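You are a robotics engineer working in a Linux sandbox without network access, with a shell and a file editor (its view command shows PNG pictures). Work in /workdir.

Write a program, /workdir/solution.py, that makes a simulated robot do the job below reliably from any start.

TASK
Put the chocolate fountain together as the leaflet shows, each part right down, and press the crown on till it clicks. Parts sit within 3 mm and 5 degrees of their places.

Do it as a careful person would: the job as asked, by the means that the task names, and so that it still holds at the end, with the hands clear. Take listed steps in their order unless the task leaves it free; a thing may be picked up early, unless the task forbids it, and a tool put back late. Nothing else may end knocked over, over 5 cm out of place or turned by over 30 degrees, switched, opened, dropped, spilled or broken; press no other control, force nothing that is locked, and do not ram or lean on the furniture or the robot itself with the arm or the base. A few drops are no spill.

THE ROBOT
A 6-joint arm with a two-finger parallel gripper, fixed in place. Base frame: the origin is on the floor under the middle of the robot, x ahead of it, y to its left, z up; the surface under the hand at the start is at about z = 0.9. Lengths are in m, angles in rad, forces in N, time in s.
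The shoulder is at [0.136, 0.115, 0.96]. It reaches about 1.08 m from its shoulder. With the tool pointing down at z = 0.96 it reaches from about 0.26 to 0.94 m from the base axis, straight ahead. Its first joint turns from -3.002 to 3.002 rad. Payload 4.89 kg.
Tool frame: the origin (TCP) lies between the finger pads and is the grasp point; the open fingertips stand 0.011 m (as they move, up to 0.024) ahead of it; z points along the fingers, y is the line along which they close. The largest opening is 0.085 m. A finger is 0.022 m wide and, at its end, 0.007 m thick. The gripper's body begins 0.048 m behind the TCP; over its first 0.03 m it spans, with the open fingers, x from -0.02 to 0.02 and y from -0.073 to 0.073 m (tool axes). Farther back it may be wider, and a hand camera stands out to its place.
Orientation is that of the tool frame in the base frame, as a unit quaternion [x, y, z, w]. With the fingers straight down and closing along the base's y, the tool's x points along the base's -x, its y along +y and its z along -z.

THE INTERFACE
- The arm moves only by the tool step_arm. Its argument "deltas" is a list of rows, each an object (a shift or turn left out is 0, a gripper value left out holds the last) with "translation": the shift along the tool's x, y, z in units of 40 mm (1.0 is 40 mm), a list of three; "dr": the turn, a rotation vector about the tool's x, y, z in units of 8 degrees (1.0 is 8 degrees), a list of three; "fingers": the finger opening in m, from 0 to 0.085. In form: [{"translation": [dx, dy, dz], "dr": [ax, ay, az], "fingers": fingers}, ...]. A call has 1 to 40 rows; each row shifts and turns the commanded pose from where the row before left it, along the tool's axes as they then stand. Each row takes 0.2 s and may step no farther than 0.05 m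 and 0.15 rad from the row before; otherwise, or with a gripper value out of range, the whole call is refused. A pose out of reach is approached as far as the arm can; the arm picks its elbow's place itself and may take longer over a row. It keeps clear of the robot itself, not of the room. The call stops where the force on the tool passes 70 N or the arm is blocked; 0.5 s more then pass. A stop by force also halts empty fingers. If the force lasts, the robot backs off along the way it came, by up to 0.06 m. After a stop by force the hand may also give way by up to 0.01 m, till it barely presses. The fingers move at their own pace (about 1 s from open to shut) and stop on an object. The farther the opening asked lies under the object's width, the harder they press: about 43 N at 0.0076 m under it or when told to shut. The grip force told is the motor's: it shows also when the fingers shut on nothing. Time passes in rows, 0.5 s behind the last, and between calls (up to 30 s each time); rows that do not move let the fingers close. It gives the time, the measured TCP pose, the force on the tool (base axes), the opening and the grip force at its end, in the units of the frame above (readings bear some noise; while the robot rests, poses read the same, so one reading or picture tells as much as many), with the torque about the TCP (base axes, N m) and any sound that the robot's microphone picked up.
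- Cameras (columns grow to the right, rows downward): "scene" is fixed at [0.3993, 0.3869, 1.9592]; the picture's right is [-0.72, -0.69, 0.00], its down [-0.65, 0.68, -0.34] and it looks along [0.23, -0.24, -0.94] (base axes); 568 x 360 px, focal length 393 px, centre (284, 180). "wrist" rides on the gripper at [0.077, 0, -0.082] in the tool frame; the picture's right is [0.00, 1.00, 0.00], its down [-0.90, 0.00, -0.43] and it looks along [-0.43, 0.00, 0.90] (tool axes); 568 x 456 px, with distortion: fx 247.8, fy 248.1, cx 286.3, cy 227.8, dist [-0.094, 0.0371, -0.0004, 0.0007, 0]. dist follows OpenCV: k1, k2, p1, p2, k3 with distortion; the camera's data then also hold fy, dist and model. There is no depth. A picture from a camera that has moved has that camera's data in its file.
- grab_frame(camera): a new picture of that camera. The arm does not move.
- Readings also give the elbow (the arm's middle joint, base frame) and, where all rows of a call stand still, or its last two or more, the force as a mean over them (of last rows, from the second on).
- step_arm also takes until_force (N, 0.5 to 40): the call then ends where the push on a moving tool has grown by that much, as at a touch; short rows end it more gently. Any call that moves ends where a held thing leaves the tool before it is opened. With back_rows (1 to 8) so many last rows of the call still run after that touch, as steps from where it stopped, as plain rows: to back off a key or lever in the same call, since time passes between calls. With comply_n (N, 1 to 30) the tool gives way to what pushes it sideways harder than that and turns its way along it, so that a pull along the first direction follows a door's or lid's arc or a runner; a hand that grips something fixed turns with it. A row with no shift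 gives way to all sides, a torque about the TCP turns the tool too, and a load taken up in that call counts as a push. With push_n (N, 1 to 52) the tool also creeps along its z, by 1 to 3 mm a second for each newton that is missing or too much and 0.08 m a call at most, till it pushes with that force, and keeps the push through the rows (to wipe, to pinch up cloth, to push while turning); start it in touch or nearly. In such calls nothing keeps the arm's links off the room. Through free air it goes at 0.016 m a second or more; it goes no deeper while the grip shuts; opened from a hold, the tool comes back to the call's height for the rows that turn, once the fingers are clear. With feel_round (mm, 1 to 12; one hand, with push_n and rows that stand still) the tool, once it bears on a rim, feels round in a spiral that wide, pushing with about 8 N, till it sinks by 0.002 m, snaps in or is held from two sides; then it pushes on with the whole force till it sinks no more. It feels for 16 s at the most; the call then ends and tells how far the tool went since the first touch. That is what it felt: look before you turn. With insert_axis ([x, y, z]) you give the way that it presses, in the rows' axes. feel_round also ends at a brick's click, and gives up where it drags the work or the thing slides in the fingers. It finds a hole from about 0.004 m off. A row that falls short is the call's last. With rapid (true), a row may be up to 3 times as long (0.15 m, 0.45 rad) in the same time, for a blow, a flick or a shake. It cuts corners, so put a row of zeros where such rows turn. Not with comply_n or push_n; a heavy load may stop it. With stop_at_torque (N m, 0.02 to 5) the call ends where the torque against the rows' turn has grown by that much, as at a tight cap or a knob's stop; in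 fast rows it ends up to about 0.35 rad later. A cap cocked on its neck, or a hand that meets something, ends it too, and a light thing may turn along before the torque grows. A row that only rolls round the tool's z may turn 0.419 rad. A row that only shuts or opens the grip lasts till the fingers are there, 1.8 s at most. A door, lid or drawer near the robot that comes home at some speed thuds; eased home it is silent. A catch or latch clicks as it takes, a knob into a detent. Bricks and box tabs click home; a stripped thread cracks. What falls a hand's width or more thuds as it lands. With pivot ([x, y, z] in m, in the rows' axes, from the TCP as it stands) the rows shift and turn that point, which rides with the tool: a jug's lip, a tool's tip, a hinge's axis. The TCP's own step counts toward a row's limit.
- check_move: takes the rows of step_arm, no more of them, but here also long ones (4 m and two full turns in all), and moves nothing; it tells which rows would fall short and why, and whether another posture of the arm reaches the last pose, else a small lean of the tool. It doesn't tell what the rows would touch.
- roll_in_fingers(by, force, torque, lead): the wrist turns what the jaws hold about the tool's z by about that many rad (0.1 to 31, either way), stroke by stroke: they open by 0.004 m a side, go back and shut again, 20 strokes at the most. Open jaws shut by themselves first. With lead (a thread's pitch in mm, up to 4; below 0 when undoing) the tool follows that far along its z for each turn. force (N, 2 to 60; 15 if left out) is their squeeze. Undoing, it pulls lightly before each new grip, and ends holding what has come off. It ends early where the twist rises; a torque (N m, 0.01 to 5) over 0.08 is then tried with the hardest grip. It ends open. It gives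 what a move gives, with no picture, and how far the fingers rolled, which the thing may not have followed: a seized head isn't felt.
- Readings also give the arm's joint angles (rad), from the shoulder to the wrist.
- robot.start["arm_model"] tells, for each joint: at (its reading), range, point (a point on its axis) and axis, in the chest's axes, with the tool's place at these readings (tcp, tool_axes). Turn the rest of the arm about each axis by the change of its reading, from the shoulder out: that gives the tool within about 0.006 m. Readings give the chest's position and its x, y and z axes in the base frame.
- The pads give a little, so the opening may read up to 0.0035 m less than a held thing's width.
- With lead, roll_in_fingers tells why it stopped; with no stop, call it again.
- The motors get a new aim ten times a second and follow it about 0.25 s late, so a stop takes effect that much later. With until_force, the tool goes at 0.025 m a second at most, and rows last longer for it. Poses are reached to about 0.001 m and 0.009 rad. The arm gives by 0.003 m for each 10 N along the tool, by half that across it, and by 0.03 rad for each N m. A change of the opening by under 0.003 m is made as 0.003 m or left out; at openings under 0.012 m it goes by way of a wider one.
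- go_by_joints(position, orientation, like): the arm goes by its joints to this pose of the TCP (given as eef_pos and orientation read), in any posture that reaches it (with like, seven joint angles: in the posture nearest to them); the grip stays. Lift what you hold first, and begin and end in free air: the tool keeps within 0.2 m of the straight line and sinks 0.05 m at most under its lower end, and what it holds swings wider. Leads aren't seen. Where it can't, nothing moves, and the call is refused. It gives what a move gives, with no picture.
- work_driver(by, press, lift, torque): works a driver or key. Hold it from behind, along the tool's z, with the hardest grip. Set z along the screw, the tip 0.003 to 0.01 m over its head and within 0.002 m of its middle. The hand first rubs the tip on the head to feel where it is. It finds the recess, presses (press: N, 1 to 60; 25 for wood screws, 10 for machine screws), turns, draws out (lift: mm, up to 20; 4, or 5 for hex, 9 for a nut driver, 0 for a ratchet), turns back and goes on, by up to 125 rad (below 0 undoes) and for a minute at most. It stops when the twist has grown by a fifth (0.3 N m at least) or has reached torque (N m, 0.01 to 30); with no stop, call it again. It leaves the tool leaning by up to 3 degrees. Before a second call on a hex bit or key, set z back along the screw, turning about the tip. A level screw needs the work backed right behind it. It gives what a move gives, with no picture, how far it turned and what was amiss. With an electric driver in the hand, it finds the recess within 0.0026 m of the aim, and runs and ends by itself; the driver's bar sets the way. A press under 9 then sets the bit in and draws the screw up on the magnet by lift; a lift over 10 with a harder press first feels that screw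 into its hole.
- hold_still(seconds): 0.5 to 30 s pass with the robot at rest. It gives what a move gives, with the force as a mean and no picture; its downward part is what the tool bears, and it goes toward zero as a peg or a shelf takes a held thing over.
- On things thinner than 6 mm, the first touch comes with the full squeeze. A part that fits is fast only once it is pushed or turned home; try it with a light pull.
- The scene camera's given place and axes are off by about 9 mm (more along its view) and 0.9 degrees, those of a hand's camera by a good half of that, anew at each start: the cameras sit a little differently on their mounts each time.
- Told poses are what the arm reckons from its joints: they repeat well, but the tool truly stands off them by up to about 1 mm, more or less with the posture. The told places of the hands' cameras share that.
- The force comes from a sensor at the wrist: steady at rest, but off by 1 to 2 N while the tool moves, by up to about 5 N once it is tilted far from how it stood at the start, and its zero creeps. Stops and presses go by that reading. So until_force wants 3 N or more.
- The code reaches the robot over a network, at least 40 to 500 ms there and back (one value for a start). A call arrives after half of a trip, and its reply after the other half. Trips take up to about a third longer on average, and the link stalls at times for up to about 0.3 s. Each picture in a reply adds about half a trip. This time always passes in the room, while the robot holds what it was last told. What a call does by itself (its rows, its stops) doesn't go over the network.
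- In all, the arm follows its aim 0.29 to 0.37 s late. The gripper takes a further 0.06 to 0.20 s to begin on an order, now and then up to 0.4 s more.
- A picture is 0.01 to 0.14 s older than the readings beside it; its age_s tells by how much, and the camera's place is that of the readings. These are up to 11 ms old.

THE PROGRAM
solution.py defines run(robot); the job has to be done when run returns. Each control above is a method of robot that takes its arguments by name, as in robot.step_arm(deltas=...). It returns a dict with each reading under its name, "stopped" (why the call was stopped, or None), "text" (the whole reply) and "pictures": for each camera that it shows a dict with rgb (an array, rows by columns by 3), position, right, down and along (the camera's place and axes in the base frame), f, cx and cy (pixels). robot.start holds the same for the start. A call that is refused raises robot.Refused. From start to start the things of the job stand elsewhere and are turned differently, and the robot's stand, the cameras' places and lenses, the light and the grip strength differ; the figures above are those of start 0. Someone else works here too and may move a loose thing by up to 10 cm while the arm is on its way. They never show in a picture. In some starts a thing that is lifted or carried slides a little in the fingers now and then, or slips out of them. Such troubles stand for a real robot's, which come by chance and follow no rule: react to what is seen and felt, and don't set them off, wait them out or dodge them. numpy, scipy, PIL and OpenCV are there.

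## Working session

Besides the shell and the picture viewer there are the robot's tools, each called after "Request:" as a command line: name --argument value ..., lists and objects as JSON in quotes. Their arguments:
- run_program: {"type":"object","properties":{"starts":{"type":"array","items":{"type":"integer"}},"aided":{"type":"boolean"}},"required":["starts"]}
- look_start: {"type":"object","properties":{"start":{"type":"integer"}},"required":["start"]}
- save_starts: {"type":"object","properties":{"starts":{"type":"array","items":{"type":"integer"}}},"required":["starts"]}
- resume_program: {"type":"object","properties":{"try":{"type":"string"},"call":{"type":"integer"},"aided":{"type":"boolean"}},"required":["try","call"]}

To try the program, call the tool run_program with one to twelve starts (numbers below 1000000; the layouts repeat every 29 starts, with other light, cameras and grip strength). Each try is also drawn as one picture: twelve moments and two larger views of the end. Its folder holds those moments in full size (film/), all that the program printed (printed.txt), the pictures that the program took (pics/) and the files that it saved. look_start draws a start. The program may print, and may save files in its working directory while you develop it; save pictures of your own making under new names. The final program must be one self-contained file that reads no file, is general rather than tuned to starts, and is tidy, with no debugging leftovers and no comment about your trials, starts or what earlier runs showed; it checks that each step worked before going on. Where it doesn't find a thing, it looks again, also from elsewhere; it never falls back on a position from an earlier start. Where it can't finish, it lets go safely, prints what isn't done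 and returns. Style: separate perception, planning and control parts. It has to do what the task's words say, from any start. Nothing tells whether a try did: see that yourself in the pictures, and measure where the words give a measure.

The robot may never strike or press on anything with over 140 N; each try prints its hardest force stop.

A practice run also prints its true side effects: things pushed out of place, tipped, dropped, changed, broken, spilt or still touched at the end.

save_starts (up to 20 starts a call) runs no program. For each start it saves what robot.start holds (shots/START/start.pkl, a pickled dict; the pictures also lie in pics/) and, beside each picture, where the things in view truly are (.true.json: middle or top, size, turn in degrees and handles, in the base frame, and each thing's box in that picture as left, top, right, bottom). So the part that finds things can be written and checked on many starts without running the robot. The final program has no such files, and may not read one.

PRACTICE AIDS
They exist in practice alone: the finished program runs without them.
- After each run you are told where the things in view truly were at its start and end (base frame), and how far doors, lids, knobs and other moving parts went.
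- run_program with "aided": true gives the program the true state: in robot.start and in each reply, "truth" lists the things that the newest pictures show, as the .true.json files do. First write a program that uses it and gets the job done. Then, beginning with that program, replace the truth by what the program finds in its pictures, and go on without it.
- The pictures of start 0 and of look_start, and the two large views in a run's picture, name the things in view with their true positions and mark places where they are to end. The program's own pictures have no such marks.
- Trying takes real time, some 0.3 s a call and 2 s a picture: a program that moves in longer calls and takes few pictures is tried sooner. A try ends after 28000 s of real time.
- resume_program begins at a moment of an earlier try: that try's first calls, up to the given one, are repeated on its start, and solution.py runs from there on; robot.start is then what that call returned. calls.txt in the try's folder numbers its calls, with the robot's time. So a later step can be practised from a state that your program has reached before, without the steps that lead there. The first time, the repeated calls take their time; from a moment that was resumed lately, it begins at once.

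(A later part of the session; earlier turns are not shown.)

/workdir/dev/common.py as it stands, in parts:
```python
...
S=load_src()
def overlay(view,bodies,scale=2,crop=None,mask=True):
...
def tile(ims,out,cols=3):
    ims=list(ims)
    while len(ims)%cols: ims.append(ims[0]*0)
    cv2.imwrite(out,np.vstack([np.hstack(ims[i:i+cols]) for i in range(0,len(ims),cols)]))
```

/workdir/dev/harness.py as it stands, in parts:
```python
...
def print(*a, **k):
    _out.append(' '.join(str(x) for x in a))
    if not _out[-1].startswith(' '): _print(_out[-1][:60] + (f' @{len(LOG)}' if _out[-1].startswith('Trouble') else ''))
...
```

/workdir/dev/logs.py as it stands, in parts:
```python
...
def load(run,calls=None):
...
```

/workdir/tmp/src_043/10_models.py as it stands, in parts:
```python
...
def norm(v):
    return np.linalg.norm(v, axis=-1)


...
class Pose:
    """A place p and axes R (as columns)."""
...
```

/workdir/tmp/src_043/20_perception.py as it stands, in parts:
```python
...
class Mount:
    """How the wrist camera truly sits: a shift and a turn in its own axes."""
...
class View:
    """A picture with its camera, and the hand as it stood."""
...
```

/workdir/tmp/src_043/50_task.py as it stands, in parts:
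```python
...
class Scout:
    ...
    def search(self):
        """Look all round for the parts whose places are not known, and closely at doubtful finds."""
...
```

Request:
run_program --starts '[0,1,3,4,6,7,10,11,13,14]' --aided true

```text
start 0: the program ran to its end; ended at 649 s after 304 calls; force stops 0; side effects: none; picture: runs/044_start0/film.png
truly, at the start (base frame, m): fountain base middle [0.659, 0.139, 0.958], turned -18.0 degrees; fountain basin middle [0.81, 0.512, 0.925], turned 8.0 degrees; auger middle [0.829, 0.0, 0.984], turned -90.0 degrees; lower tower middle [0.761, 0.005, 0.953], turned 84.0 degrees; upper tower middle [0.846, 0.268, 0.957], turned 32.0 degrees; large tier middle [0.829, -0.135, 0.925], turned -90.0 degrees; medium tier middle [0.653, -0.168, 0.924], turned 95.0 degrees; small tier middle [0.626, -0.022, 0.922], turned 158.0 degrees; fountain crown middle [0.593, 0.515, 0.917], turned -55.0 degrees
truly, at the end (base frame, m): fountain base middle [0.659, 0.139, 0.958], turned -18.0 degrees; fountain basin middle [0.658, 0.139, 0.995], turned -23.0 degrees; upper tower middle [0.658, 0.139, 1.106], turned 32.0 degrees; large tier middle [0.658, 0.14, 1.031], turned -51.0 degrees; medium tier middle [0.658, 0.139, 1.076], turned 79.0 degrees; small tier middle [0.658, 0.139, 1.117], turned 158.0 degrees; fountain crown middle [0.658, 0.139, 1.156], turned -130.0 degrees
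truly, parts that move: salad spinner lid turns from 0 (shut) to 100 (open) degrees: -0 at the start, -0 to -0 on the way, -0 at the end; spinner basket turns from 0 (shut) to 360 (open) degrees: 0 at the start, 0 to 0 on the way, 0 at the end; salad spinner crank turns from 0 (shut) to 360 (open) degrees: 0 at the start, 0 to 0 on the way, 0 at the end
Trouble: DROP basin 15: r0 h87 t0. @32
[call 108 heard: thud]
Trouble: DROP large tier 4: r2 h152 t32. @110
[call 239 heard: thud]
Trouble: DROP crown 15: r171 h11 t0. @241
The fountain is put together and its crown has clicked.

start 1: the program ran to its end; ended at 888 s after 386 calls; force stops 0; side effects: none; picture: runs/044_start1/film.png
truly, at the start (base frame, m): fountain base middle [0.699, 0.154, 0.958], turned -78.0 degrees; fountain basin middle [0.734, 0.476, 0.925], turned -178.0 degrees; auger middle [0.785, 0.02, 0.984], turned -90.0 degrees; lower tower middle [0.585, 0.0, 0.953], turned 148.0 degrees; upper tower middle [0.836, 0.256, 0.957], turned -156.0 degrees; large tier middle [0.785, -0.115, 0.925], turned -90.0 degrees; medium tier middle [0.632, -0.13, 0.924], turned -132.0 degrees; small tier middle [0.546, 0.257, 0.921], turned -79.0 degrees; fountain crown middle [0.549, 0.537, 0.917], turned -79.0 degrees
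truly, at the end (base frame, m): fountain base middle [0.699, 0.154, 0.958], turned -78.0 degrees; fountain basin middle [0.699, 0.155, 0.995], turned 167.0 degrees; auger middle [0.68, 0.185, 1.009], turned 174.0 degrees; lower tower middle [0.585, 0.0, 0.953], turned 148.0 degrees; upper tower middle [0.836, 0.256, 0.957], turned -156.0 degrees; large tier middle [0.785, -0.115, 0.925], turned -90.0 degrees; medium tier middle [0.632, -0.13, 0.924], turned -132.0 degrees; small tier middle [0.546, 0.257, 0.921], turned -79.0 degrees; fountain crown middle [0.549, 0.537, 0.917], turned -79.0 degrees
truly, parts that move: salad spinner lid turns from 0 (shut) to 100 (open) degrees: -0 at the start, -0 to -0 on the way, -0 at the end; spinner basket turns from 0 (shut) to 360 (open) degrees: 0 at the start, 0 to 0 on the way, 0 at the end; salad spinner crank turns from 0 (shut) to 360 (open) degrees: 0 at the start, 0 to 0 on the way, 0 at the end; citrus press ram slides from 0 (shut) to 45 (open) mm: 0 at the start, 0 to 0 on the way, 0 at the end
Trouble: DROP auger 15: r37 h101 t75. @60
Trouble: the auger is not to be found. @168
Trouble: the auger is not to be found. @277
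Trouble: the auger is not to be found. @381
Giving up: the auger is not to be found.
Not done: set on the auger, set on the lower tower, set on t

start 3: the program ran to its end; ended at 721 s after 359 calls; force stops 0; side effects: none; picture: runs/044_start3/film.png
truly, at the start (base frame, m): fountain base middle [0.724, 0.236, 0.958], turned 82.0 degrees; fountain basin middle [0.78, 0.583, 0.925], turned 5.0 degrees; auger middle [0.785, 0.12, 0.984], turned -90.0 degrees; lower tower middle [0.711, 0.097, 0.953], turned 7.0 degrees; upper tower middle [0.581, 0.526, 0.957], turned 95.0 degrees; large tier middle [0.769, -0.069, 0.925], turned -89.0 degrees; medium tier middle [0.592, -0.022, 0.924], turned 75.0 degrees; small tier middle [0.615, 0.41, 0.922], turned -90.0 degrees; fountain crown middle [0.596, 0.608, 0.919], turned -119.0 degrees
truly, at the end (base frame, m): fountain base middle [0.724, 0.236, 0.958], turned 82.0 degrees; fountain basin middle [0.724, 0.237, 0.995], turned -28.0 degrees; upper tower middle [0.725, 0.236, 1.106], turned 65.0 degrees; large tier middle [0.725, 0.235, 1.031], turned -53.0 degrees; medium tier middle [0.725, 0.236, 1.076], turned 30.0 degrees; small tier middle [0.725, 0.236, 1.117], turned 167.0 degrees; fountain crown middle [0.725, 0.236, 1.156], turned -149.0 degrees
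truly, parts that move: salad spinner lid turns from 0 (shut) to 100 (open) degrees: -0 at the start, -0 to -0 on the way, -0 at the end; spinner basket turns from 0 (shut) to 360 (open) degrees: 0 at the start, 0 to 0 on the way, 0 at the end; salad spinner crank turns from 0 (shut) to 360 (open) degrees: 0 at the start, 0 to 0 on the way, 0 at the end
Trouble: DROP basin 80: r155 h17 t0. @34
gone: small tier
Trouble: DROP large tier 4: r2 h123 t0. @148
[call 221 heard: thud, thud]
Trouble: DROP small tier 15: r321 h10 t167. @223
[call 256 heard: thud]
Trouble: stopped in row 1: the held thing left the tool; the @257
The fountain is put together and its crown has clicked.

start 4: the program ran to its end; ended at 740 s after 352 calls; force stops 0; side effects: none; picture: runs/044_start4/film.png
truly, at the start (base frame, m): fountain base middle [0.713, 0.249, 0.958], turned -90.0 degrees; fountain basin middle [0.731, 0.628, 0.925], turned -64.0 degrees; auger middle [0.829, 0.1, 0.984], turned -90.0 degrees; lower tower middle [0.648, 0.129, 0.953], turned 31.0 degrees; upper tower middle [0.629, 0.469, 0.957], turned 170.0 degrees; large tier middle [0.838, -0.064, 0.925], turned 90.0 degrees; medium tier middle [0.68, -0.067, 0.924], turned 136.0 degrees; small tier middle [0.657, 0.389, 0.922], turned -90.0 degrees; fountain crown middle [0.847, 0.381, 0.919], turned 178.0 degrees
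truly, at the end (base frame, m): fountain base middle [0.713, 0.248, 0.958], turned -90.0 degrees; fountain basin middle [0.713, 0.247, 0.995], turned -87.0 degrees; upper tower middle [0.713, 0.247, 1.106], turned 139.0 degrees; large tier middle [0.714, 0.246, 1.031], turned 120.0 degrees; medium tier middle [0.714, 0.247, 1.076], turned 110.0 degrees; small tier middle [0.714, 0.247, 1.117], turned 16.0 degrees; fountain crown middle [0.713, 0.247, 1.156], turned -88.0 degrees
truly, parts that move: salad spinner lid turns from 0 (shut) to 100 (open) degrees: -0 at the start, -0 to -0 on the way, -0 at the end; spinner basket turns from 0 (shut) to 360 (open) degrees: 0 at the start, 0 to 0 on the way, 0 at the end; salad spinner crank turns from 0 (shut) to 360 (open) degrees: 0 at the start, 0 to 0 on the way, 0 at the end
[call 165 heard: thud]
Trouble: DROP medium tier 15: r173 h13 t6. @167
[call 228 heard: thud]
Trouble: DROP small tier 55: r219 h14 t0. @230
[call 287 heard: thud]
Trouble: DROP crown 15: r276 h22 t71. @289
The fountain is put together and its crown has clicked.

start 6: the program ran to its end; ended at 905 s after 358 calls; force stops 0; side effects: none; picture: runs/044_start6/film.png
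truly, at the start (base frame, m): fountain base middle [0.847, 0.218, 0.958], turned -15.0 degrees; fountain basin middle [0.851, 0.476, 0.925], turned 14.0 degrees; auger middle [0.885, 0.02, 0.984], turned -90.0 degrees; lower tower middle [0.794, 0.001, 0.953], turned 12.0 degrees; upper tower middle [0.672, 0.42, 0.957], turned -144.0 degrees; large tier middle [0.885, -0.115, 0.925], turned -90.0 degrees; medium tier middle [0.735, -0.138, 0.924], turned 171.0 degrees; small tier middle [0.674, 0.308, 0.922], turned -115.0 degrees; fountain crown middle [0.68, 0.532, 0.919], turned 165.0 degrees
truly, at the end (base frame, m): fountain base middle [0.847, 0.218, 0.958], turned -15.0 degrees; fountain basin middle [0.847, 0.218, 0.995], turned 2.0 degrees; auger middle [0.88, 0.225, 1.006], turned 53.0 degrees; lower tower middle [0.794, 0.001, 0.953], turned 12.0 degrees; upper tower middle [0.672, 0.42, 0.957], turned -144.0 degrees; large tier middle [0.885, -0.115, 0.925], turned -90.0 degrees; medium tier middle [0.735, -0.138, 0.924], turned 171.0 degrees; small tier middle [0.674, 0.308, 0.922], turned -115.0 degrees; fountain crown middle [0.68, 0.532, 0.919], turned 165.0 degrees
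truly, parts that move: salad spinner lid turns from 0 (shut) to 100 (open) degrees: -0 at the start, -0 to -0 on the way, -0 at the end; spinner basket turns from 0 (shut) to 360 (open) degrees: 0 at the start, 0 to 0 on the way, 0 at the end; salad spinner crank turns from 0 (shut) to 360 (open) degrees: 0 at the start, 0 to 0 on the way, 0 at the end
Trouble: DROP basin 15: r1 h87 t0. @31
Trouble: DROP auger 80: r34 h98 t105. @54
Trouble: the auger is not to be found. @154
Trouble: the auger is not to be found. @255
Trouble: the auger is not to be found. @354
Giving up: the auger is not to be found.
Not done: set on the auger, set on the lower tower, set on t

start 7: the program ran to its end; ended at 231 s after 112 calls; force stops 0; side effects: none; picture: runs/044_start7/film.png
truly, at the start (base frame, m): fountain base middle [0.677, 0.33, 0.958], turned -110.0 degrees; fountain basin middle [0.802, 0.629, 0.925], turned -91.0 degrees; auger middle [0.821, 0.209, 0.984], turned -91.0 degrees; lower tower middle [0.752, 0.489, 0.953], turned -168.0 degrees; upper tower middle [0.647, 0.601, 0.957], turned -91.0 degrees; large tier middle [0.819, 0.074, 0.925], turned -91.0 degrees; medium tier middle [0.651, 0.135, 0.924], turned -86.0 degrees; small tier middle [0.655, 0.501, 0.922], turned -91.0 degrees; fountain crown middle [0.611, 0.698, 0.919], turned -156.0 degrees
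truly, at the end (base frame, m): fountain base middle [0.677, 0.33, 0.958], turned -110.0 degrees; fountain basin middle [0.67, 0.32, 1.004], turned -105.0 degrees; auger middle [0.821, 0.209, 0.984], turned -91.0 degrees; lower tower middle [0.752, 0.489, 0.953], turned -168.0 degrees; upper tower middle [0.647, 0.601, 0.957], turned -91.0 degrees; large tier middle [0.819, 0.074, 0.925], turned -91.0 degrees; medium tier middle [0.651, 0.135, 0.924], turned -86.0 degrees; small tier middle [0.655, 0.501, 0.922], turned -91.0 degrees; fountain crown middle [0.611, 0.698, 0.919], turned -156.0 degrees
Trouble: DROP basin 15: r12 h96 t12. @32
Trouble: the base is not to be found. @58
Trouble: the base is not to be found. @81
Trouble: the base is not to be found. @107
Giving up: the base is not to be found.
Not done: set on the basin, set on the auger, set on the low

start 10: the program ran to its end; ended at 740 s after 345 calls; force stops 0; side effects: none; picture: runs/044_start10/film.png
truly, at the start (base frame, m): fountain base middle [0.73, 0.16, 0.958], turned 167.0 degrees; fountain basin middle [0.86, 0.44, 0.925], turned -90.0 degrees; auger middle [0.885, 0.02, 0.984], turned -90.0 degrees; lower tower middle [0.889, 0.267, 0.953], turned 109.0 degrees; upper tower middle [0.727, 0.393, 0.957], turned 16.0 degrees; large tier middle [0.83, -0.101, 0.925], turned -33.0 degrees; medium tier middle [0.648, -0.101, 0.923], turned -2.0 degrees; small tier middle [0.715, 0.31, 0.922], turned -90.0 degrees; fountain crown middle [0.728, 0.515, 0.919], turned 175.0 degrees
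truly, at the end (base frame, m): fountain base middle [0.73, 0.16, 0.958], turned 167.0 degrees; fountain basin middle [0.792, 0.225, 0.966], turned -75.0 degrees; auger middle [0.885, 0.02, 0.984], turned -90.0 degrees; lower tower middle [0.889, 0.267, 0.953], turned 109.0 degrees; upper tower middle [0.727, 0.393, 0.957], turned 16.0 degrees; large tier middle [0.83, -0.101, 0.925], turned -33.0 degrees; medium tier middle [0.648, -0.101, 0.923], turned -2.0 degrees; small tier middle [0.715, 0.31, 0.922], turned -90.0 degrees; fountain crown middle [0.728, 0.515, 0.919], turned 175.0 degrees
truly, parts that move: salad spinner lid turns from 0 (shut) to 100 (open) degrees: -0 at the start, -0 to -0 on the way, -0 at the end; salad spinner crank turns from 0 (shut) to 360 (open) degrees: 0 at the start, 0 to 0 on the way, 0 at the end; spinner basket turns from 0 (shut) to 360 (open) degrees: 0 at the start, 0 to 0 on the way, 0 at the end
Trouble: DROP basin 55: r89 h58 t45. @32
Trouble: the basin is not to be found. @132
Trouble: the basin is not to be found. @234
Trouble: the basin is not to be found. @340
Giving up: the basin is not to be found.
Not done: set on the basin, set on the auger, set on the low

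start 11: the program ran to its end; ended at 772 s after 365 calls; force stops 0; side effects: none; picture: runs/044_start11/film.png
truly, at the start (base frame, m): fountain base middle [0.834, 0.234, 0.958], turned -73.0 degrees; fountain basin middle [0.86, 0.54, 0.925], turned -90.0 degrees; auger middle [0.885, 0.12, 0.984], turned -90.0 degrees; lower tower middle [0.687, 0.127, 0.953], turned -180.0 degrees; upper tower middle [0.705, 0.51, 0.957], turned -90.0 degrees; large tier middle [0.799, -0.102, 0.925], turned -4.0 degrees; medium tier middle [0.649, 0.004, 0.923], turned 165.0 degrees; small tier middle [0.695, 0.412, 0.922], turned 26.0 degrees; fountain crown middle [0.68, 0.615, 0.919], turned -54.0 degrees
truly, at the end (base frame, m): fountain base middle [0.834, 0.234, 0.958], turned -73.0 degrees; fountain basin middle [0.834, 0.234, 0.995], turned -105.0 degrees; lower tower middle [0.835, 0.234, 1.026], turned 165.0 degrees; upper tower middle [0.834, 0.234, 1.106], turned -104.0 degrees; large tier middle [0.835, 0.234, 1.031], turned 25.0 degrees; medium tier middle [0.834, 0.234, 1.076], turned -129.0 degrees; small tier middle [0.834, 0.234, 1.117], turned -122.0 degrees; fountain crown middle [0.834, 0.234, 1.156], turned -97.0 degrees
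truly, parts that move: salad spinner lid turns from 0 (shut) to 100 (open) degrees: -0 at the start, -0 to -0 on the way, -0 at the end; spinner basket turns from 0 (shut) to 360 (open) degrees: 0 at the start, 0 to 0 on the way, 0 at the end; salad spinner crank turns from 0 (shut) to 360 (open) degrees: 0 at the start, 0 to 0 on the way, 0 at the end
Trouble: DROP upper tower 15: r2 h198 t0. @143
[call 166 heard: thud]
Trouble: DROP medium tier 15: r125 h24 t9. @168
[call 232 heard: thud]
Trouble: DROP small tier 80: r475 h6 t180. @234
The fountain is put together and its crown has clicked.

start 13: the program ran to its end; ended at 1764 s after 840 calls; force stops 0; side effects: none; picture: runs/044_start13/film.png
truly, at the start (base frame, m): fountain base middle [0.698, 0.114, 0.958], turned 168.0 degrees; fountain basin middle [0.865, 0.484, 0.925], turned -90.0 degrees; auger middle [0.86, 0.01, 0.984], turned -90.0 degrees; lower tower middle [0.869, 0.086, 0.953], turned 35.0 degrees; upper tower middle [0.73, 0.28, 0.957], turned 156.0 degrees; large tier middle [0.864, -0.135, 0.925], turned 11.0 degrees; medium tier middle [0.691, -0.209, 0.924], turned 158.0 degrees; small tier middle [0.904, 0.274, 0.922], turned 106.0 degrees; fountain crown middle [0.687, 0.562, 0.916], turned 133.0 degrees
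truly, at the end (base frame, m): fountain base middle [0.698, 0.114, 0.958], turned 168.0 degrees; fountain basin middle [0.698, 0.114, 0.995], turned -116.0 degrees; auger middle [0.785, 0.637, 0.91], turned 88.0 degrees; upper tower middle [0.697, 0.113, 1.106], turned -127.0 degrees; large tier middle [0.697, 0.113, 1.031], turned -48.0 degrees; medium tier middle [0.697, 0.113, 1.076], turned -172.0 degrees; small tier middle [0.697, 0.114, 1.117], turned 119.0 degrees; fountain crown middle [0.697, 0.113, 1.156], turned 173.0 degrees
truly, parts that move: salad spinner lid turns from 0 (shut) to 100 (open) degrees: -0 at the start, -0 to -0 on the way, -0 at the end; spinner basket turns from 0 (shut) to 360 (open) degrees: 0 at the start, 0 to 0 on the way, 0 at the end; salad spinner crank turns from 0 (shut) to 360 (open) degrees: 0 at the start, 0 to 0 on the way, 0 at the end
Trouble: stopped in row 15: the held thing left the tool; th @29
gone: upper tower
Trouble: DROP large tier 55: r111 h26 t156. @148
Trouble: the stack does not show where it was. @224
Trouble: the stack does not show where it was. @266
Trouble: the stack does not show where it was. @298
Trouble: the stack does not show where it was. @330
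Trouble: the stack does not show where it was. @362
Trouble: stopped in row 4: the held thing left the tool; the @389
again: large tier
again: large tier
again: large tier
again: large tier
again: large tier
Trouble: the stack does not show where it was. @488
gone: large tier
Trouble: the large tier is not to be found. @595
Trouble: stopped in row 5: the held thing left the tool; the @670
[call 735 heard: thud]
Trouble: DROP crown 4: r344 h3 t180. @737
gone: crown
The fountain is put together and its crown has clicked.

start 14: the program ran to its end; ended at 954 s after 419 calls; force stops 0; side effects: none; picture: runs/044_start14/film.png
truly, at the start (base frame, m): fountain base middle [0.719, 0.058, 0.958], turned -108.0 degrees; fountain basin middle [0.86, 0.39, 0.925], turned -90.0 degrees; auger middle [0.885, -0.03, 0.984], turned -90.0 degrees; lower tower middle [0.893, 0.108, 0.953], turned -171.0 degrees; upper tower middle [0.663, 0.376, 0.957], turned -80.0 degrees; large tier middle [0.874, -0.195, 0.925], turned 78.0 degrees; medium tier middle [0.676, -0.146, 0.924], turned 157.0 degrees; small tier middle [0.675, 0.293, 0.922], turned -176.0 degrees; fountain crown middle [0.705, 0.45, 0.919], turned 90.0 degrees
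truly, at the end (base frame, m): fountain base middle [0.719, 0.058, 0.958], turned -107.0 degrees; fountain basin middle [0.719, 0.057, 0.995], turned -69.0 degrees; upper tower middle [0.719, 0.058, 1.106], turned -106.0 degrees; large tier middle [0.72, 0.057, 1.031], turned 95.0 degrees; medium tier middle [0.72, 0.058, 1.076], turned -120.0 degrees; small tier middle [0.719, 0.057, 1.117], turned 165.0 degrees; fountain crown middle [0.719, 0.058, 1.156], turned 60.0 degrees
truly, parts that move: salad spinner lid turns from 0 (shut) to 100 (open) degrees: -0 at the start, -0 to -0 on the way, -0 at the end; spinner basket turns from 0 (shut) to 360 (open) degrees: 0 at the start, 0 to 0 on the way, 0 at the end; salad spinner crank turns from 0 (shut) to 360 (open) degrees: 0 at the start, 0 to 0 on the way, 0 at the end
Trouble: DROP basin 55: r157 h17 t0. @32
[call 91 heard: thud]
Trouble: DROP auger 4: r167 h10 t90. @93
Trouble: stopped in row 5: the held thing left the tool; the @239
[call 301 heard: thud]
Trouble: DROP medium tier 15: r128 h16 t0. @303
The fountain is put together and its crown has clicked.
```

```bash
cd /workdir/runs/044_start13; grep -n "" dbg.txt | awk -F: '{print}' | grep -E "DROP large|Trouble|aside|grip lean|park|  stack|seating|refit large|gone|^[0-9]+: [a-z]+( [a-z]+)?$" | awk '/DROP large/{f=1} f' | sed 's/  */ /g' | cut -c1-112 | head -48; python3 - <<'EOF'
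import pickle,numpy as np
st,L=pickle.load(open('log.pkl','rb')); last=None
for i,(n,kw,o) in enumerate(L):
    for t in o.get('truth') or []:
        if t['name']=='auger' and (last is None or np.abs(np.array(t['centre'])-last).max()>.004):
            last=np.array(t['centre']); print(i+1,t['centre'],t['tilt'],end=' | ')
EOF
```

```text
132:Trouble: DROP large tier 55: r111 h26 t156.
133: stack 0.85 [-0.53 0.8 ] TRUTH [-0.58 0.49 0.62] 0.1/0
134: seating 0.29 [-4.36 -2.22 25.5 ] 6.8 TRUTH [-92.72 67.62 122.36] 6.8/156 #15 @155
143: refit large tier 0.62 [4.67 4.31 4.47] 159.3 TRUTH [-4.39 -1.18 6.07] 159.3/156
144: large tier
149: refit large tier 0.76 [ 3.57 2.5 -8.05] 159.1 TRUTH [-0.82 1.32 -1.98] 159.1/156
150: grip lean -125 z [ 0.61 0.35 -0.71] False
152: refit large tier 0.75 [-0.07 -0.81 3.12] 155.6 TRUTH [-0.89 0.51 1.14] 155.6/156
155: park [ 0.62 -0.06 0.97] tilt 52 z [ 0.67 0.67 -0.33] #16 @187 #17 @189
165: refit large tier 0.71 [ 0.67 0.36 -0.53] 1.3 TRUTH [ 0.66 -0.07 -0.22] 1.3/0
166: grip lean -50 z [-0.03 0.75 -0.66] True
168: refit large tier 0.76 [ 0.06 -0.49 -0.18] 1.1 TRUTH [ 0.72 -0.56 -0.4 ] 1.1/0
174: stack 0.31 [-8.63 7.77] TRUTH [-9.21 8.26 0.62] 0.1/0
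178: stack 0.37 [-4.69 2.39] TRUTH [-5.27 2.88 0.62] 0.1/0
179:Trouble: the stack does not show where it was.
181: park [0.68 0.36 0.96] tilt 1 z [ 0.38 0.65 -0.66]
183: stack 0.35 [-3.33 4.76] 
191: stack 0.44 [-0.15 0.29] 
192: large tier
198: refit large tier 0.74 [ 0.17 -0.2 0.61] 0.0 TRUTH [-0.4 0.67 0.46] 0.0/0
199: grip lean -50 z [ 0.74 -0.2 -0.64] True
201: refit large tier 0.82 [-0.89 -0.36 0.07] 0.0 TRUTH [-1.3 0.31 0.54] 0.0/0
207: stack 0.42 [-2.96 1.09] TRUTH [-10.47 7.21 0.62] 0.1/0
211: stack 0.45 [-0.11 -0.1 ] TRUTH [-7.61 6.03 0.62] 0.1/0
212:Trouble: the stack does not show where it was.
214: park [0.68 0.37 0.96] tilt 0 z [ 0.81 -0.22 -0.55]
216: stack 0.47 [0.45 0.1 ] 
217: large tier
222: refit large tier 0.74 [0.05 0.56 1.84] 0.0 TRUTH [-0.17 0.34 0.46] 0.0/0
223: grip lean -50 z [ 0.74 -0.2 -0.64] True
225: refit large tier 0.81 [-0.83 -0.01 0.09] 0.0 TRUTH [-1. 0.33 0.55] 0.0/0
231: stack 0.48 [-0.62 0.48] TRUTH [-7.67 6.69 0.62] 0.1/0
235: stack 0.47 [-0.9 0.05] TRUTH [-7.95 6.27 0.62] 0.1/0
236:Trouble: the stack does not show where it was.
238: park [0.68 0.37 0.96] tilt 0 z [ 0.74 -0.2 -0.65]
240: stack 0.47 [ 0.21 -0.05] 
241: large tier
246: refit large tier 0.76 [ 0.36 0.02 -0.11] 0.0 TRUTH [ 0. -0.25 0.47] 0.0/0
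247: grip lean -50 z [ 0.74 -0.2 -0.64] True
249: refit large tier 0.82 [-0.68 0.04 0.08] 0.0 TRUTH [-0.68 -0.2 0.55] 0.0/0
255: stack 0.45 [-1.69 0.33] TRUTH [-8.53 6.5 0.62] 0.1/0
259: stack 0.39 [-0.46 0.16] TRUTH [-7.3 6.33 0.62] 0.1/0
260:Trouble: the stack does not show where it was.
262: park [0.68 0.37 0.95] tilt 0 z [ 0.74 -0.2 -0.64]
264: stack 0.48 [-0.2 -0. ] 
265: large tier
270: refit large tier 0.74 [ 0.62 -0.13 -0.42] 0.0 TRUTH [0.32 0.28 0.47] 0.0/0
271: grip lean -50 z [ 0.74 -0.2 -0.64] True
1 [0.86, 0.01, 0.984] 0 | 89 [0.86, 0.01, 1.019] 0 | 91 [0.698, 0.113, 1.127] 0 | 94 [0.697, 0.113, 1.091] 0 | 97 [0.698, 0.113, 1.087] 0 | 98 [0.698, 0.113, 1.066] 0 | 180 [0.694, 0.116, 1.066] 4 | 364 [0.698, 0.114, 1.066] 0 | 444 [0.699, 0.114, 1.18] 0 | 445 [0.699, 0.114, 1.195] 1 | 449 [0.695, 0.115, 1.085] 1 | 451 [0.695, 0.116, 1.184] 1 | 452 [0.695, 0.115, 1.199] 0 | 455 [0.697, 0.115, 1.081] 0 | 458 [0.697, 0.114, 1.077] 0 | 459 [0.697, 0.114, 1.066] 0 | 463 [0.698, 0.114, 1.183] 0 | 464 [0.698, 0.114, 1.198] 1 | 468 [0.697, 0.115, 1.082] 0 | 471 [0.696, 0.114, 1.077] 1 | 472 [0.696, 0.114, 1.066] 1 | 476 [0.696, 0.114, 1.184] 1 | 477 [0.696, 0.114, 1.199] 1 | 479 [0.696, 0.115, 1.208] 1 | 482 [0.694, 0.116, 1.215] 5 | 484 [0.691, 0.118, 1.227] 14 | 487 [0.69, 0.118, 1.147] 14 | 490 [0.69, 0.118, 1.223] 14 | 492 [0.667, 0.374, 1.028] 10 | 495 [0.668, 0.373, 0.984] 10 | 496 [0.738, 0.373, 0.918] 90 | 735 [0.755, 0.444, 0.918] 90 | 736 [0.785, 0.637, 0.91] 90 | 
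```

```bash
cd /workdir/runs/044_start13; python3 - <<'EOF'
import pickle,numpy as np
st,L=pickle.load(open('log.pkl','rb'))
for name in ('fountain basin','lower tower','fountain base'):
  last=None; print(name,end=': ')
  for i,(n,kw,o) in enumerate(L):
    for t in o.get('truth') or []:
        if i>145 and t['name']==name and (last is None or np.abs(np.array(t['centre'])-last).max()>.0025):
            last=np.array(t['centre']); print(i+1,t['centre'],t['tilt'],end=' | ')
  print()
for i in range(174,186):
    n,kw,o=L[i]
    if 'eef_pos' in o: print(i+1,n,len(kw.get('deltas',[])),np.round(o['eef_pos'],3),np.round(o['contact_force'],1),o.get('stopped'))
EOF
grep -n "search stack" dbg.txt | cut -c1-120 | head -3; ls pics | grep wrist.png | sed -n '68,84p' | tr '\n' ' '
```

```text
fountain basin: 147 [0.697, 0.115, 0.995] 0 | 180 [0.692, 0.119, 1.004] 10 | 363 [0.698, 0.114, 0.996] 1 | 
lower tower: 147 [0.697, 0.115, 1.026] 0 | 180 [0.689, 0.12, 1.036] 6 | 363 [0.701, 0.111, 1.031] 5 | 364 [0.698, 0.114, 1.026] 0 | 
fountain base: 147 [0.698, 0.114, 0.958] 0 | 
175 step_arm 19 [ 0.8   -0.029  0.981] [ 0.5 -0.4 -0.2] None
177 step_arm 1 [ 0.798 -0.03   0.975] [-0.1 -0.1 -0.3] None
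178 step_arm 2 [ 0.788 -0.024  0.944] [ 0.2 -0.4 -0.1] None
179 step_arm 1 [ 0.788 -0.024  0.944] [ 0.  -0.5  0. ] None
180 step_arm 5 [ 0.788 -0.024  0.979] [-0.2 -0.6 -1.2] None
182 step_arm 30 [ 0.624 -0.061  1.024] [-0.1  0.  -0.4] None
183 step_arm 1 [ 0.622 -0.061  1.024] [ 0.2 -0.4 -0.6] None
185 step_arm 3 [ 0.622 -0.06   0.974] [-0.2 -0.4 -0.5] stopped in row 3: the force on the tool changed by as much as was asked; the commanded pose now lies on the row's line, as far along as the tool got
186 step_arm 1 [ 0.622 -0.06   0.974] [-0.4 -0.6  0.2] None
184:  search stack 0.52 4 [-6.78  5.35] TRUTH [-7.35  5.83  0.62] 0.1/0
243_wrist.png 245_wrist.png 249_wrist.png 254_wrist.png 258_wrist.png 261_wrist.png 264_wrist.png 266_wrist.png 274_wrist.png 276_wrist.png 279_wrist.png 281_wrist.png 284_wrist.png 286_wrist.png 288_wrist.png 291_wrist.png 295_wrist.png 
```

```bash
cd /workdir/runs; for s in 1 6 7 10; do echo == $s; grep -m1 mount 044_start$s/dbg.txt; awk '/DROP (auger|basin)/{n++} n>=('$s'==6?2:1)' 044_start$s/dbg.txt | grep -v "seen\|detect" | cut -c1-110 | head -5;  done; python3 - <<'EOF'
import cv2,glob,numpy as np,os
rows=[]
for s,c in ((1,60),(6,54),(7,32),(10,32)):
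    fs=[f for f in sorted(glob.glob(f'044_start{s}/pics/*_wrist.png')) if int(os.path.basename(f)[:3])>c][:2]
    print(fs); rows.append(np.vstack([cv2.imread(f)[::-1,::-1][130:440,110:460] for f in fs]))
cv2.imwrite('/workdir/tmp/m.png',np.hstack(rows))
EOF
```

```text
== 1
 mount [ 2.67 -6.7   2.41 -0.15 -0.19 -0.24]
Trouble: DROP auger 15: r37 h101 t75.
  stack 0.87 [0.02 0.02] TRUTH [-0.   -0.22  0.25] 0.0/0
  seating 0.06 [-27.35  -5.19  31.47] 18.6 TRUTH [ 15.86 -34.12  84.23] 18.7/75 #5 @67
 search ['auger']
 search ['auger']
== 6
 mount [ 2.88  1.63  5.08  0.06 -0.31 -0.  ]
Trouble: DROP auger 80: r34 h98 t105.
  stack 0.83 [-0.04  0.03] TRUTH [-0.06  0.29 -0.12] 0.0/0
  seating 0.05 [-35.96   8.62  34.22] 30.1 TRUTH [-32.75 -10.07  83.31] 30.2/105 #3 @61
 search ['auger']
 search ['auger']
== 7
 mount [ 6.64  4.5  -2.35 -0.01 -0.16 -0.07]
Trouble: DROP basin 15: r12 h96 t12.
  stack 0.33 [0.47 0.08] TRUTH [0.21 0.3  0.34] 0.0/0
  search stack 0.55 2 [-3.24 -9.85] TRUTH [-3.5  -9.63  0.34] 0.0/0
  mat Mat(centre=array([0.75, 0.36]), azimuth=np.float64(-0.017453292519943295)) [0.82 0.21 0.91]
  stack 0.27 [2.82 2.87] TRUTH [-0.68 -6.76  0.34] 0.0/0
== 10
 mount [ 4.52 -1.67 -4.13  0.29  0.03 -0.15]
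Trouble: DROP basin 55: r89 h58 t45.
  stack 0.68 [0.48 0.77] TRUTH [1.26 0.8  0.33] 0.1/0
  seating 0.26 [ 2.91 -4.92 -0.7 ] 11.3 TRUTH [-60.23 -66.67  28.29] 11.3/45 #1 @40
 search ['basin']
 search ['basin']
['044_start1/pics/064_wrist.png', '044_start1/pics/070_wrist.png']
['044_start6/pics/058_wrist.png', '044_start6/pics/064_wrist.png']
['044_start7/pics/037_wrist.png', '044_start7/pics/048_wrist.png']
['044_start10/pics/035_wrist.png', '044_start10/pics/049_wrist.png']
```

View /workdir/tmp/m.png

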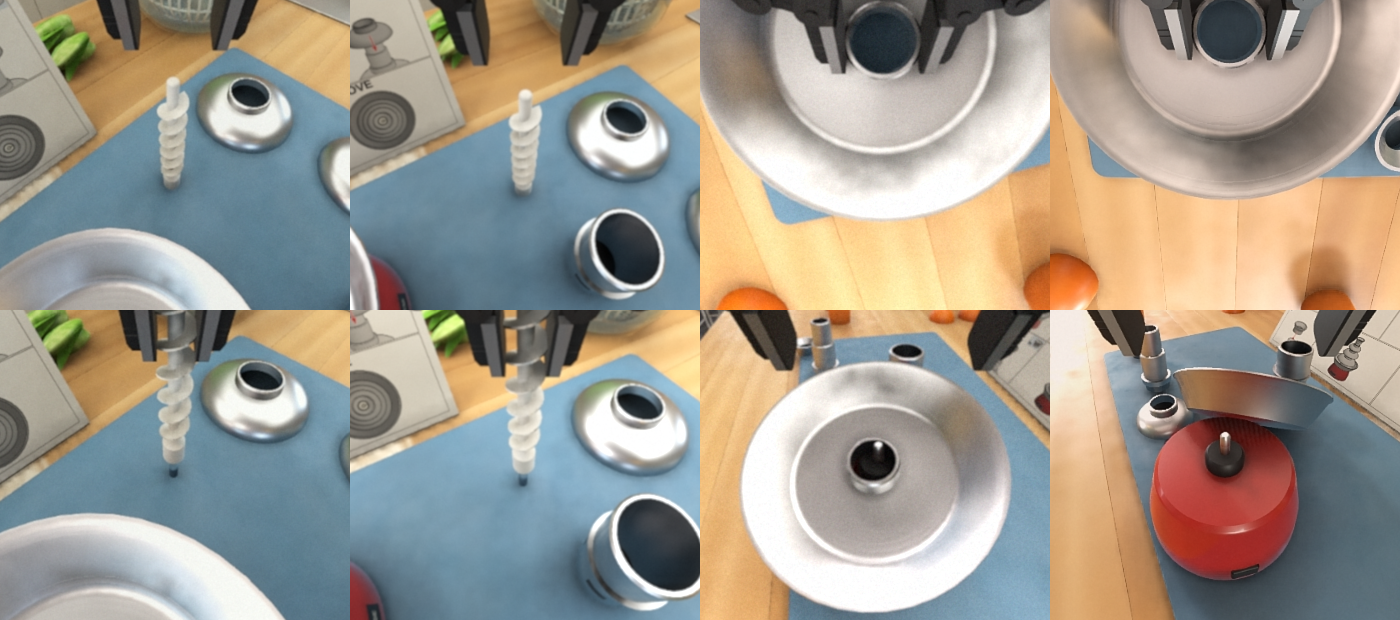

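```bash
cd /workdir/dev; cat > fallen.py <<'EOF'
"""Views of a try after its forced drops, with the truth."""
from common import *
import re
S.truth_error=lambda b:''
NAMES={'base':'fountain base','basin':'fountain basin','crown':'fountain crown'}
def load(run):
    run='/workdir/runs/'+run
    st,L=pickle.load(open(run+'/log.pkl','rb')); txt=open(run+'/dbg.txt').read()
    mount=S.Mount(); mount.error=np.array(re.search(r' mount \[(.*?)\]',txt)[1].split(),float)/[1e3,1e3,1e3,57.3,57.3,57.3]
    files=sorted(glob.glob(run+'/pics/*_wrist.png'),key=lambda f:int(os.path.basename(f).split('_')[0]))[1:]
    pos=[np.array(json.load(open(f[:-3]+'json'))['position']) for f in files]
    out={};k=0;last=None
    for i,(n,kw,o) in enumerate(L):
        if 'eef_pos' in o and n!='grab_frame': last=o
        if n=='grab_frame' and kw['camera']=='wrist':
            p=o['pictures']['wrist']
            while S.norm(pos[k]-p['position'])>2e-4: k+=1
            out[i+1]=(files[k],p,last,o.get('truth')); k=min(k+1,len(files)-1)
    def view(c):
        f,p,o,t=out[c]
        return S.View({**p,'rgb':cv2.imread(f)[:,:,::-1]},mount,S.Pose(np.array(o['eef_pos']),S.Rotation.from_quat(o['orientation']).as_matrix()),o['opening'])
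    return out,view,txt
if __name__=='__main__':
    ims=[]
    for s,c in ((1,60),(6,54),(7,32),(10,32)):
        out,view,txt=load(f'044_start{s}')
        cs=[k for k in out if k>c][:2]; print(cs,[t for t in out[cs[0]][3] if t['name'] in('auger',)][:s==1])
        ims+=[overlay(view(k),[],1,(130,10,440,270),False) for k in cs]
    tile(ims[0::2]+ims[1::2],'/workdir/tmp/m.png',4)
EOF
python3 fallen.py; sed -n 165,215p ../src/30_planning.py; sed -n 84,96p ../src/30_planning.py
```

```text
[65, 67] [{'name': 'auger', 'centre': [0.68, 0.185, 1.009], 'size': [0.02, 0.02, 0.152], 'yaw': 174.0, 'tilt': 75, 'foot_top_z': [0.975, 1.042]}]
[59, 61] []
[37, 39] []
[38, 40] []
@dataclass(frozen=True)
class Step:
    """One picture of the leaflet."""
    shape: Shape
    onto: Shape
    seat: float         # height of its foot over the foot of the part that it sits on
    sleeve: float       # length of the close fit


LEAFLET = tuple(Step(shape, onto, seat * MM, sleeve * MM) for shape, onto, seat, sleeve in (
    (BASIN, BASE, 70, 12), (AUGER, BASE, 82, 19), (LOWER_TOWER, BASIN, 3, 15),
    (LARGE_TIER, LOWER_TOWER, 32, 35), (UPPER_TOWER, LOWER_TOWER, 76, 14),
    (MEDIUM_TIER, UPPER_TOWER, 2, 40), (SMALL_TIER, UPPER_TOWER, 45, 36), (CROWN, UPPER_TOWER, 88, 10)))


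@dataclass(frozen=True)
class Grip:
    """Where the fingers take a part across its axis."""
    shape: Shape
    width: float
    low: float          # height of the fingers' lowest corner over the end that it stands on
    lean: float         # the lean of the hand that suits it best
    inverted: bool      # for a part that stands on its head

    @property
    def pinch(self):
        """The height over the part's foot at which the pads bear."""
        return self.shape.height - self.low - 5 * MM if self.inverted else self.low + 5 * MM

    @property
    def open_width(self):
        return self.width + 16 * MM

    def _held(self, lean, corner, frame=np.eye(3)):
        """The part in the tool's frame, with the hand leant in a frame and its lowest corner at a point."""
        R = frame @ tool_axes(0, lean)
        tool = Pose(corner - R @ [np.copysign(11 * MM, lean), 0, fingertip(self.width)], R)
        foot, axis = (self.shape.height * UP, -UP) if self.inverted else (np.zeros(3), UP)
        return Body(self.shape, foot, axis).in_hand(tool)

    def holds(self, body):
        """The ways to hold a body: (how poorly it suits, the body in the tool's frame)."""
        for lean, back in product(np.arange(-75, 76, 5) * DEG, (0, 4 * MM, 8 * MM) if body.lies else (0,)):
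            misfit = ((lean - self.lean) / (20 * DEG)) ** 2
            ahead = np.interp(abs(lean) / DEG, [0, 20, 35, 50, 90], [-11, -6, -1, 2.5, 12]) * MM - back
            yield (min(misfit, 3 + 0.3 * np.sqrt(misfit)) + back / (6 * MM),
                   self._held(lean, np.array([np.copysign(1, lean) * ahead, 0, self.low])))

    def squared(self, held):
        """A held body once the pads have centred and squared it."""
        axis = unit(held.axis * [1, 0, 1])
    return np.array(mirrored(pads)) * MM, np.array(mirrored(links) + body) * MM


def body_balls(body, radius=5 * MM):
    """Balls that line the outside of a body."""
    shape, axes = body.shape, shortest_turn(UP, body.axis)
    hull = cv2.convexHull(np.float32(np.r_[shape.corners, shape.corners * [-1, 1]]))[:, 0]
    rings = [a + (b - a) * k for a, b in zip(hull, np.roll(hull, -1, 0)) if min(a[0], b[0]) > 0
             for k in np.linspace(0, 1, 2 + int(norm(b - a) / 0.02))]
    rings = np.unique(np.round(np.array(rings) / (2 * MM)), axis=0) * 2 * MM
    points = np.array([max(r - radius, 0) * heading(t) + np.clip(h, radius, shape.height - radius) * UP
                       for r, h in rings for t in np.linspace(0, 2 * np.pi, 5 + int(r / (5 * MM)), False)])
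    return np.c_[body.foot + points @ axes.T, np.full(len(points), radius)]
```

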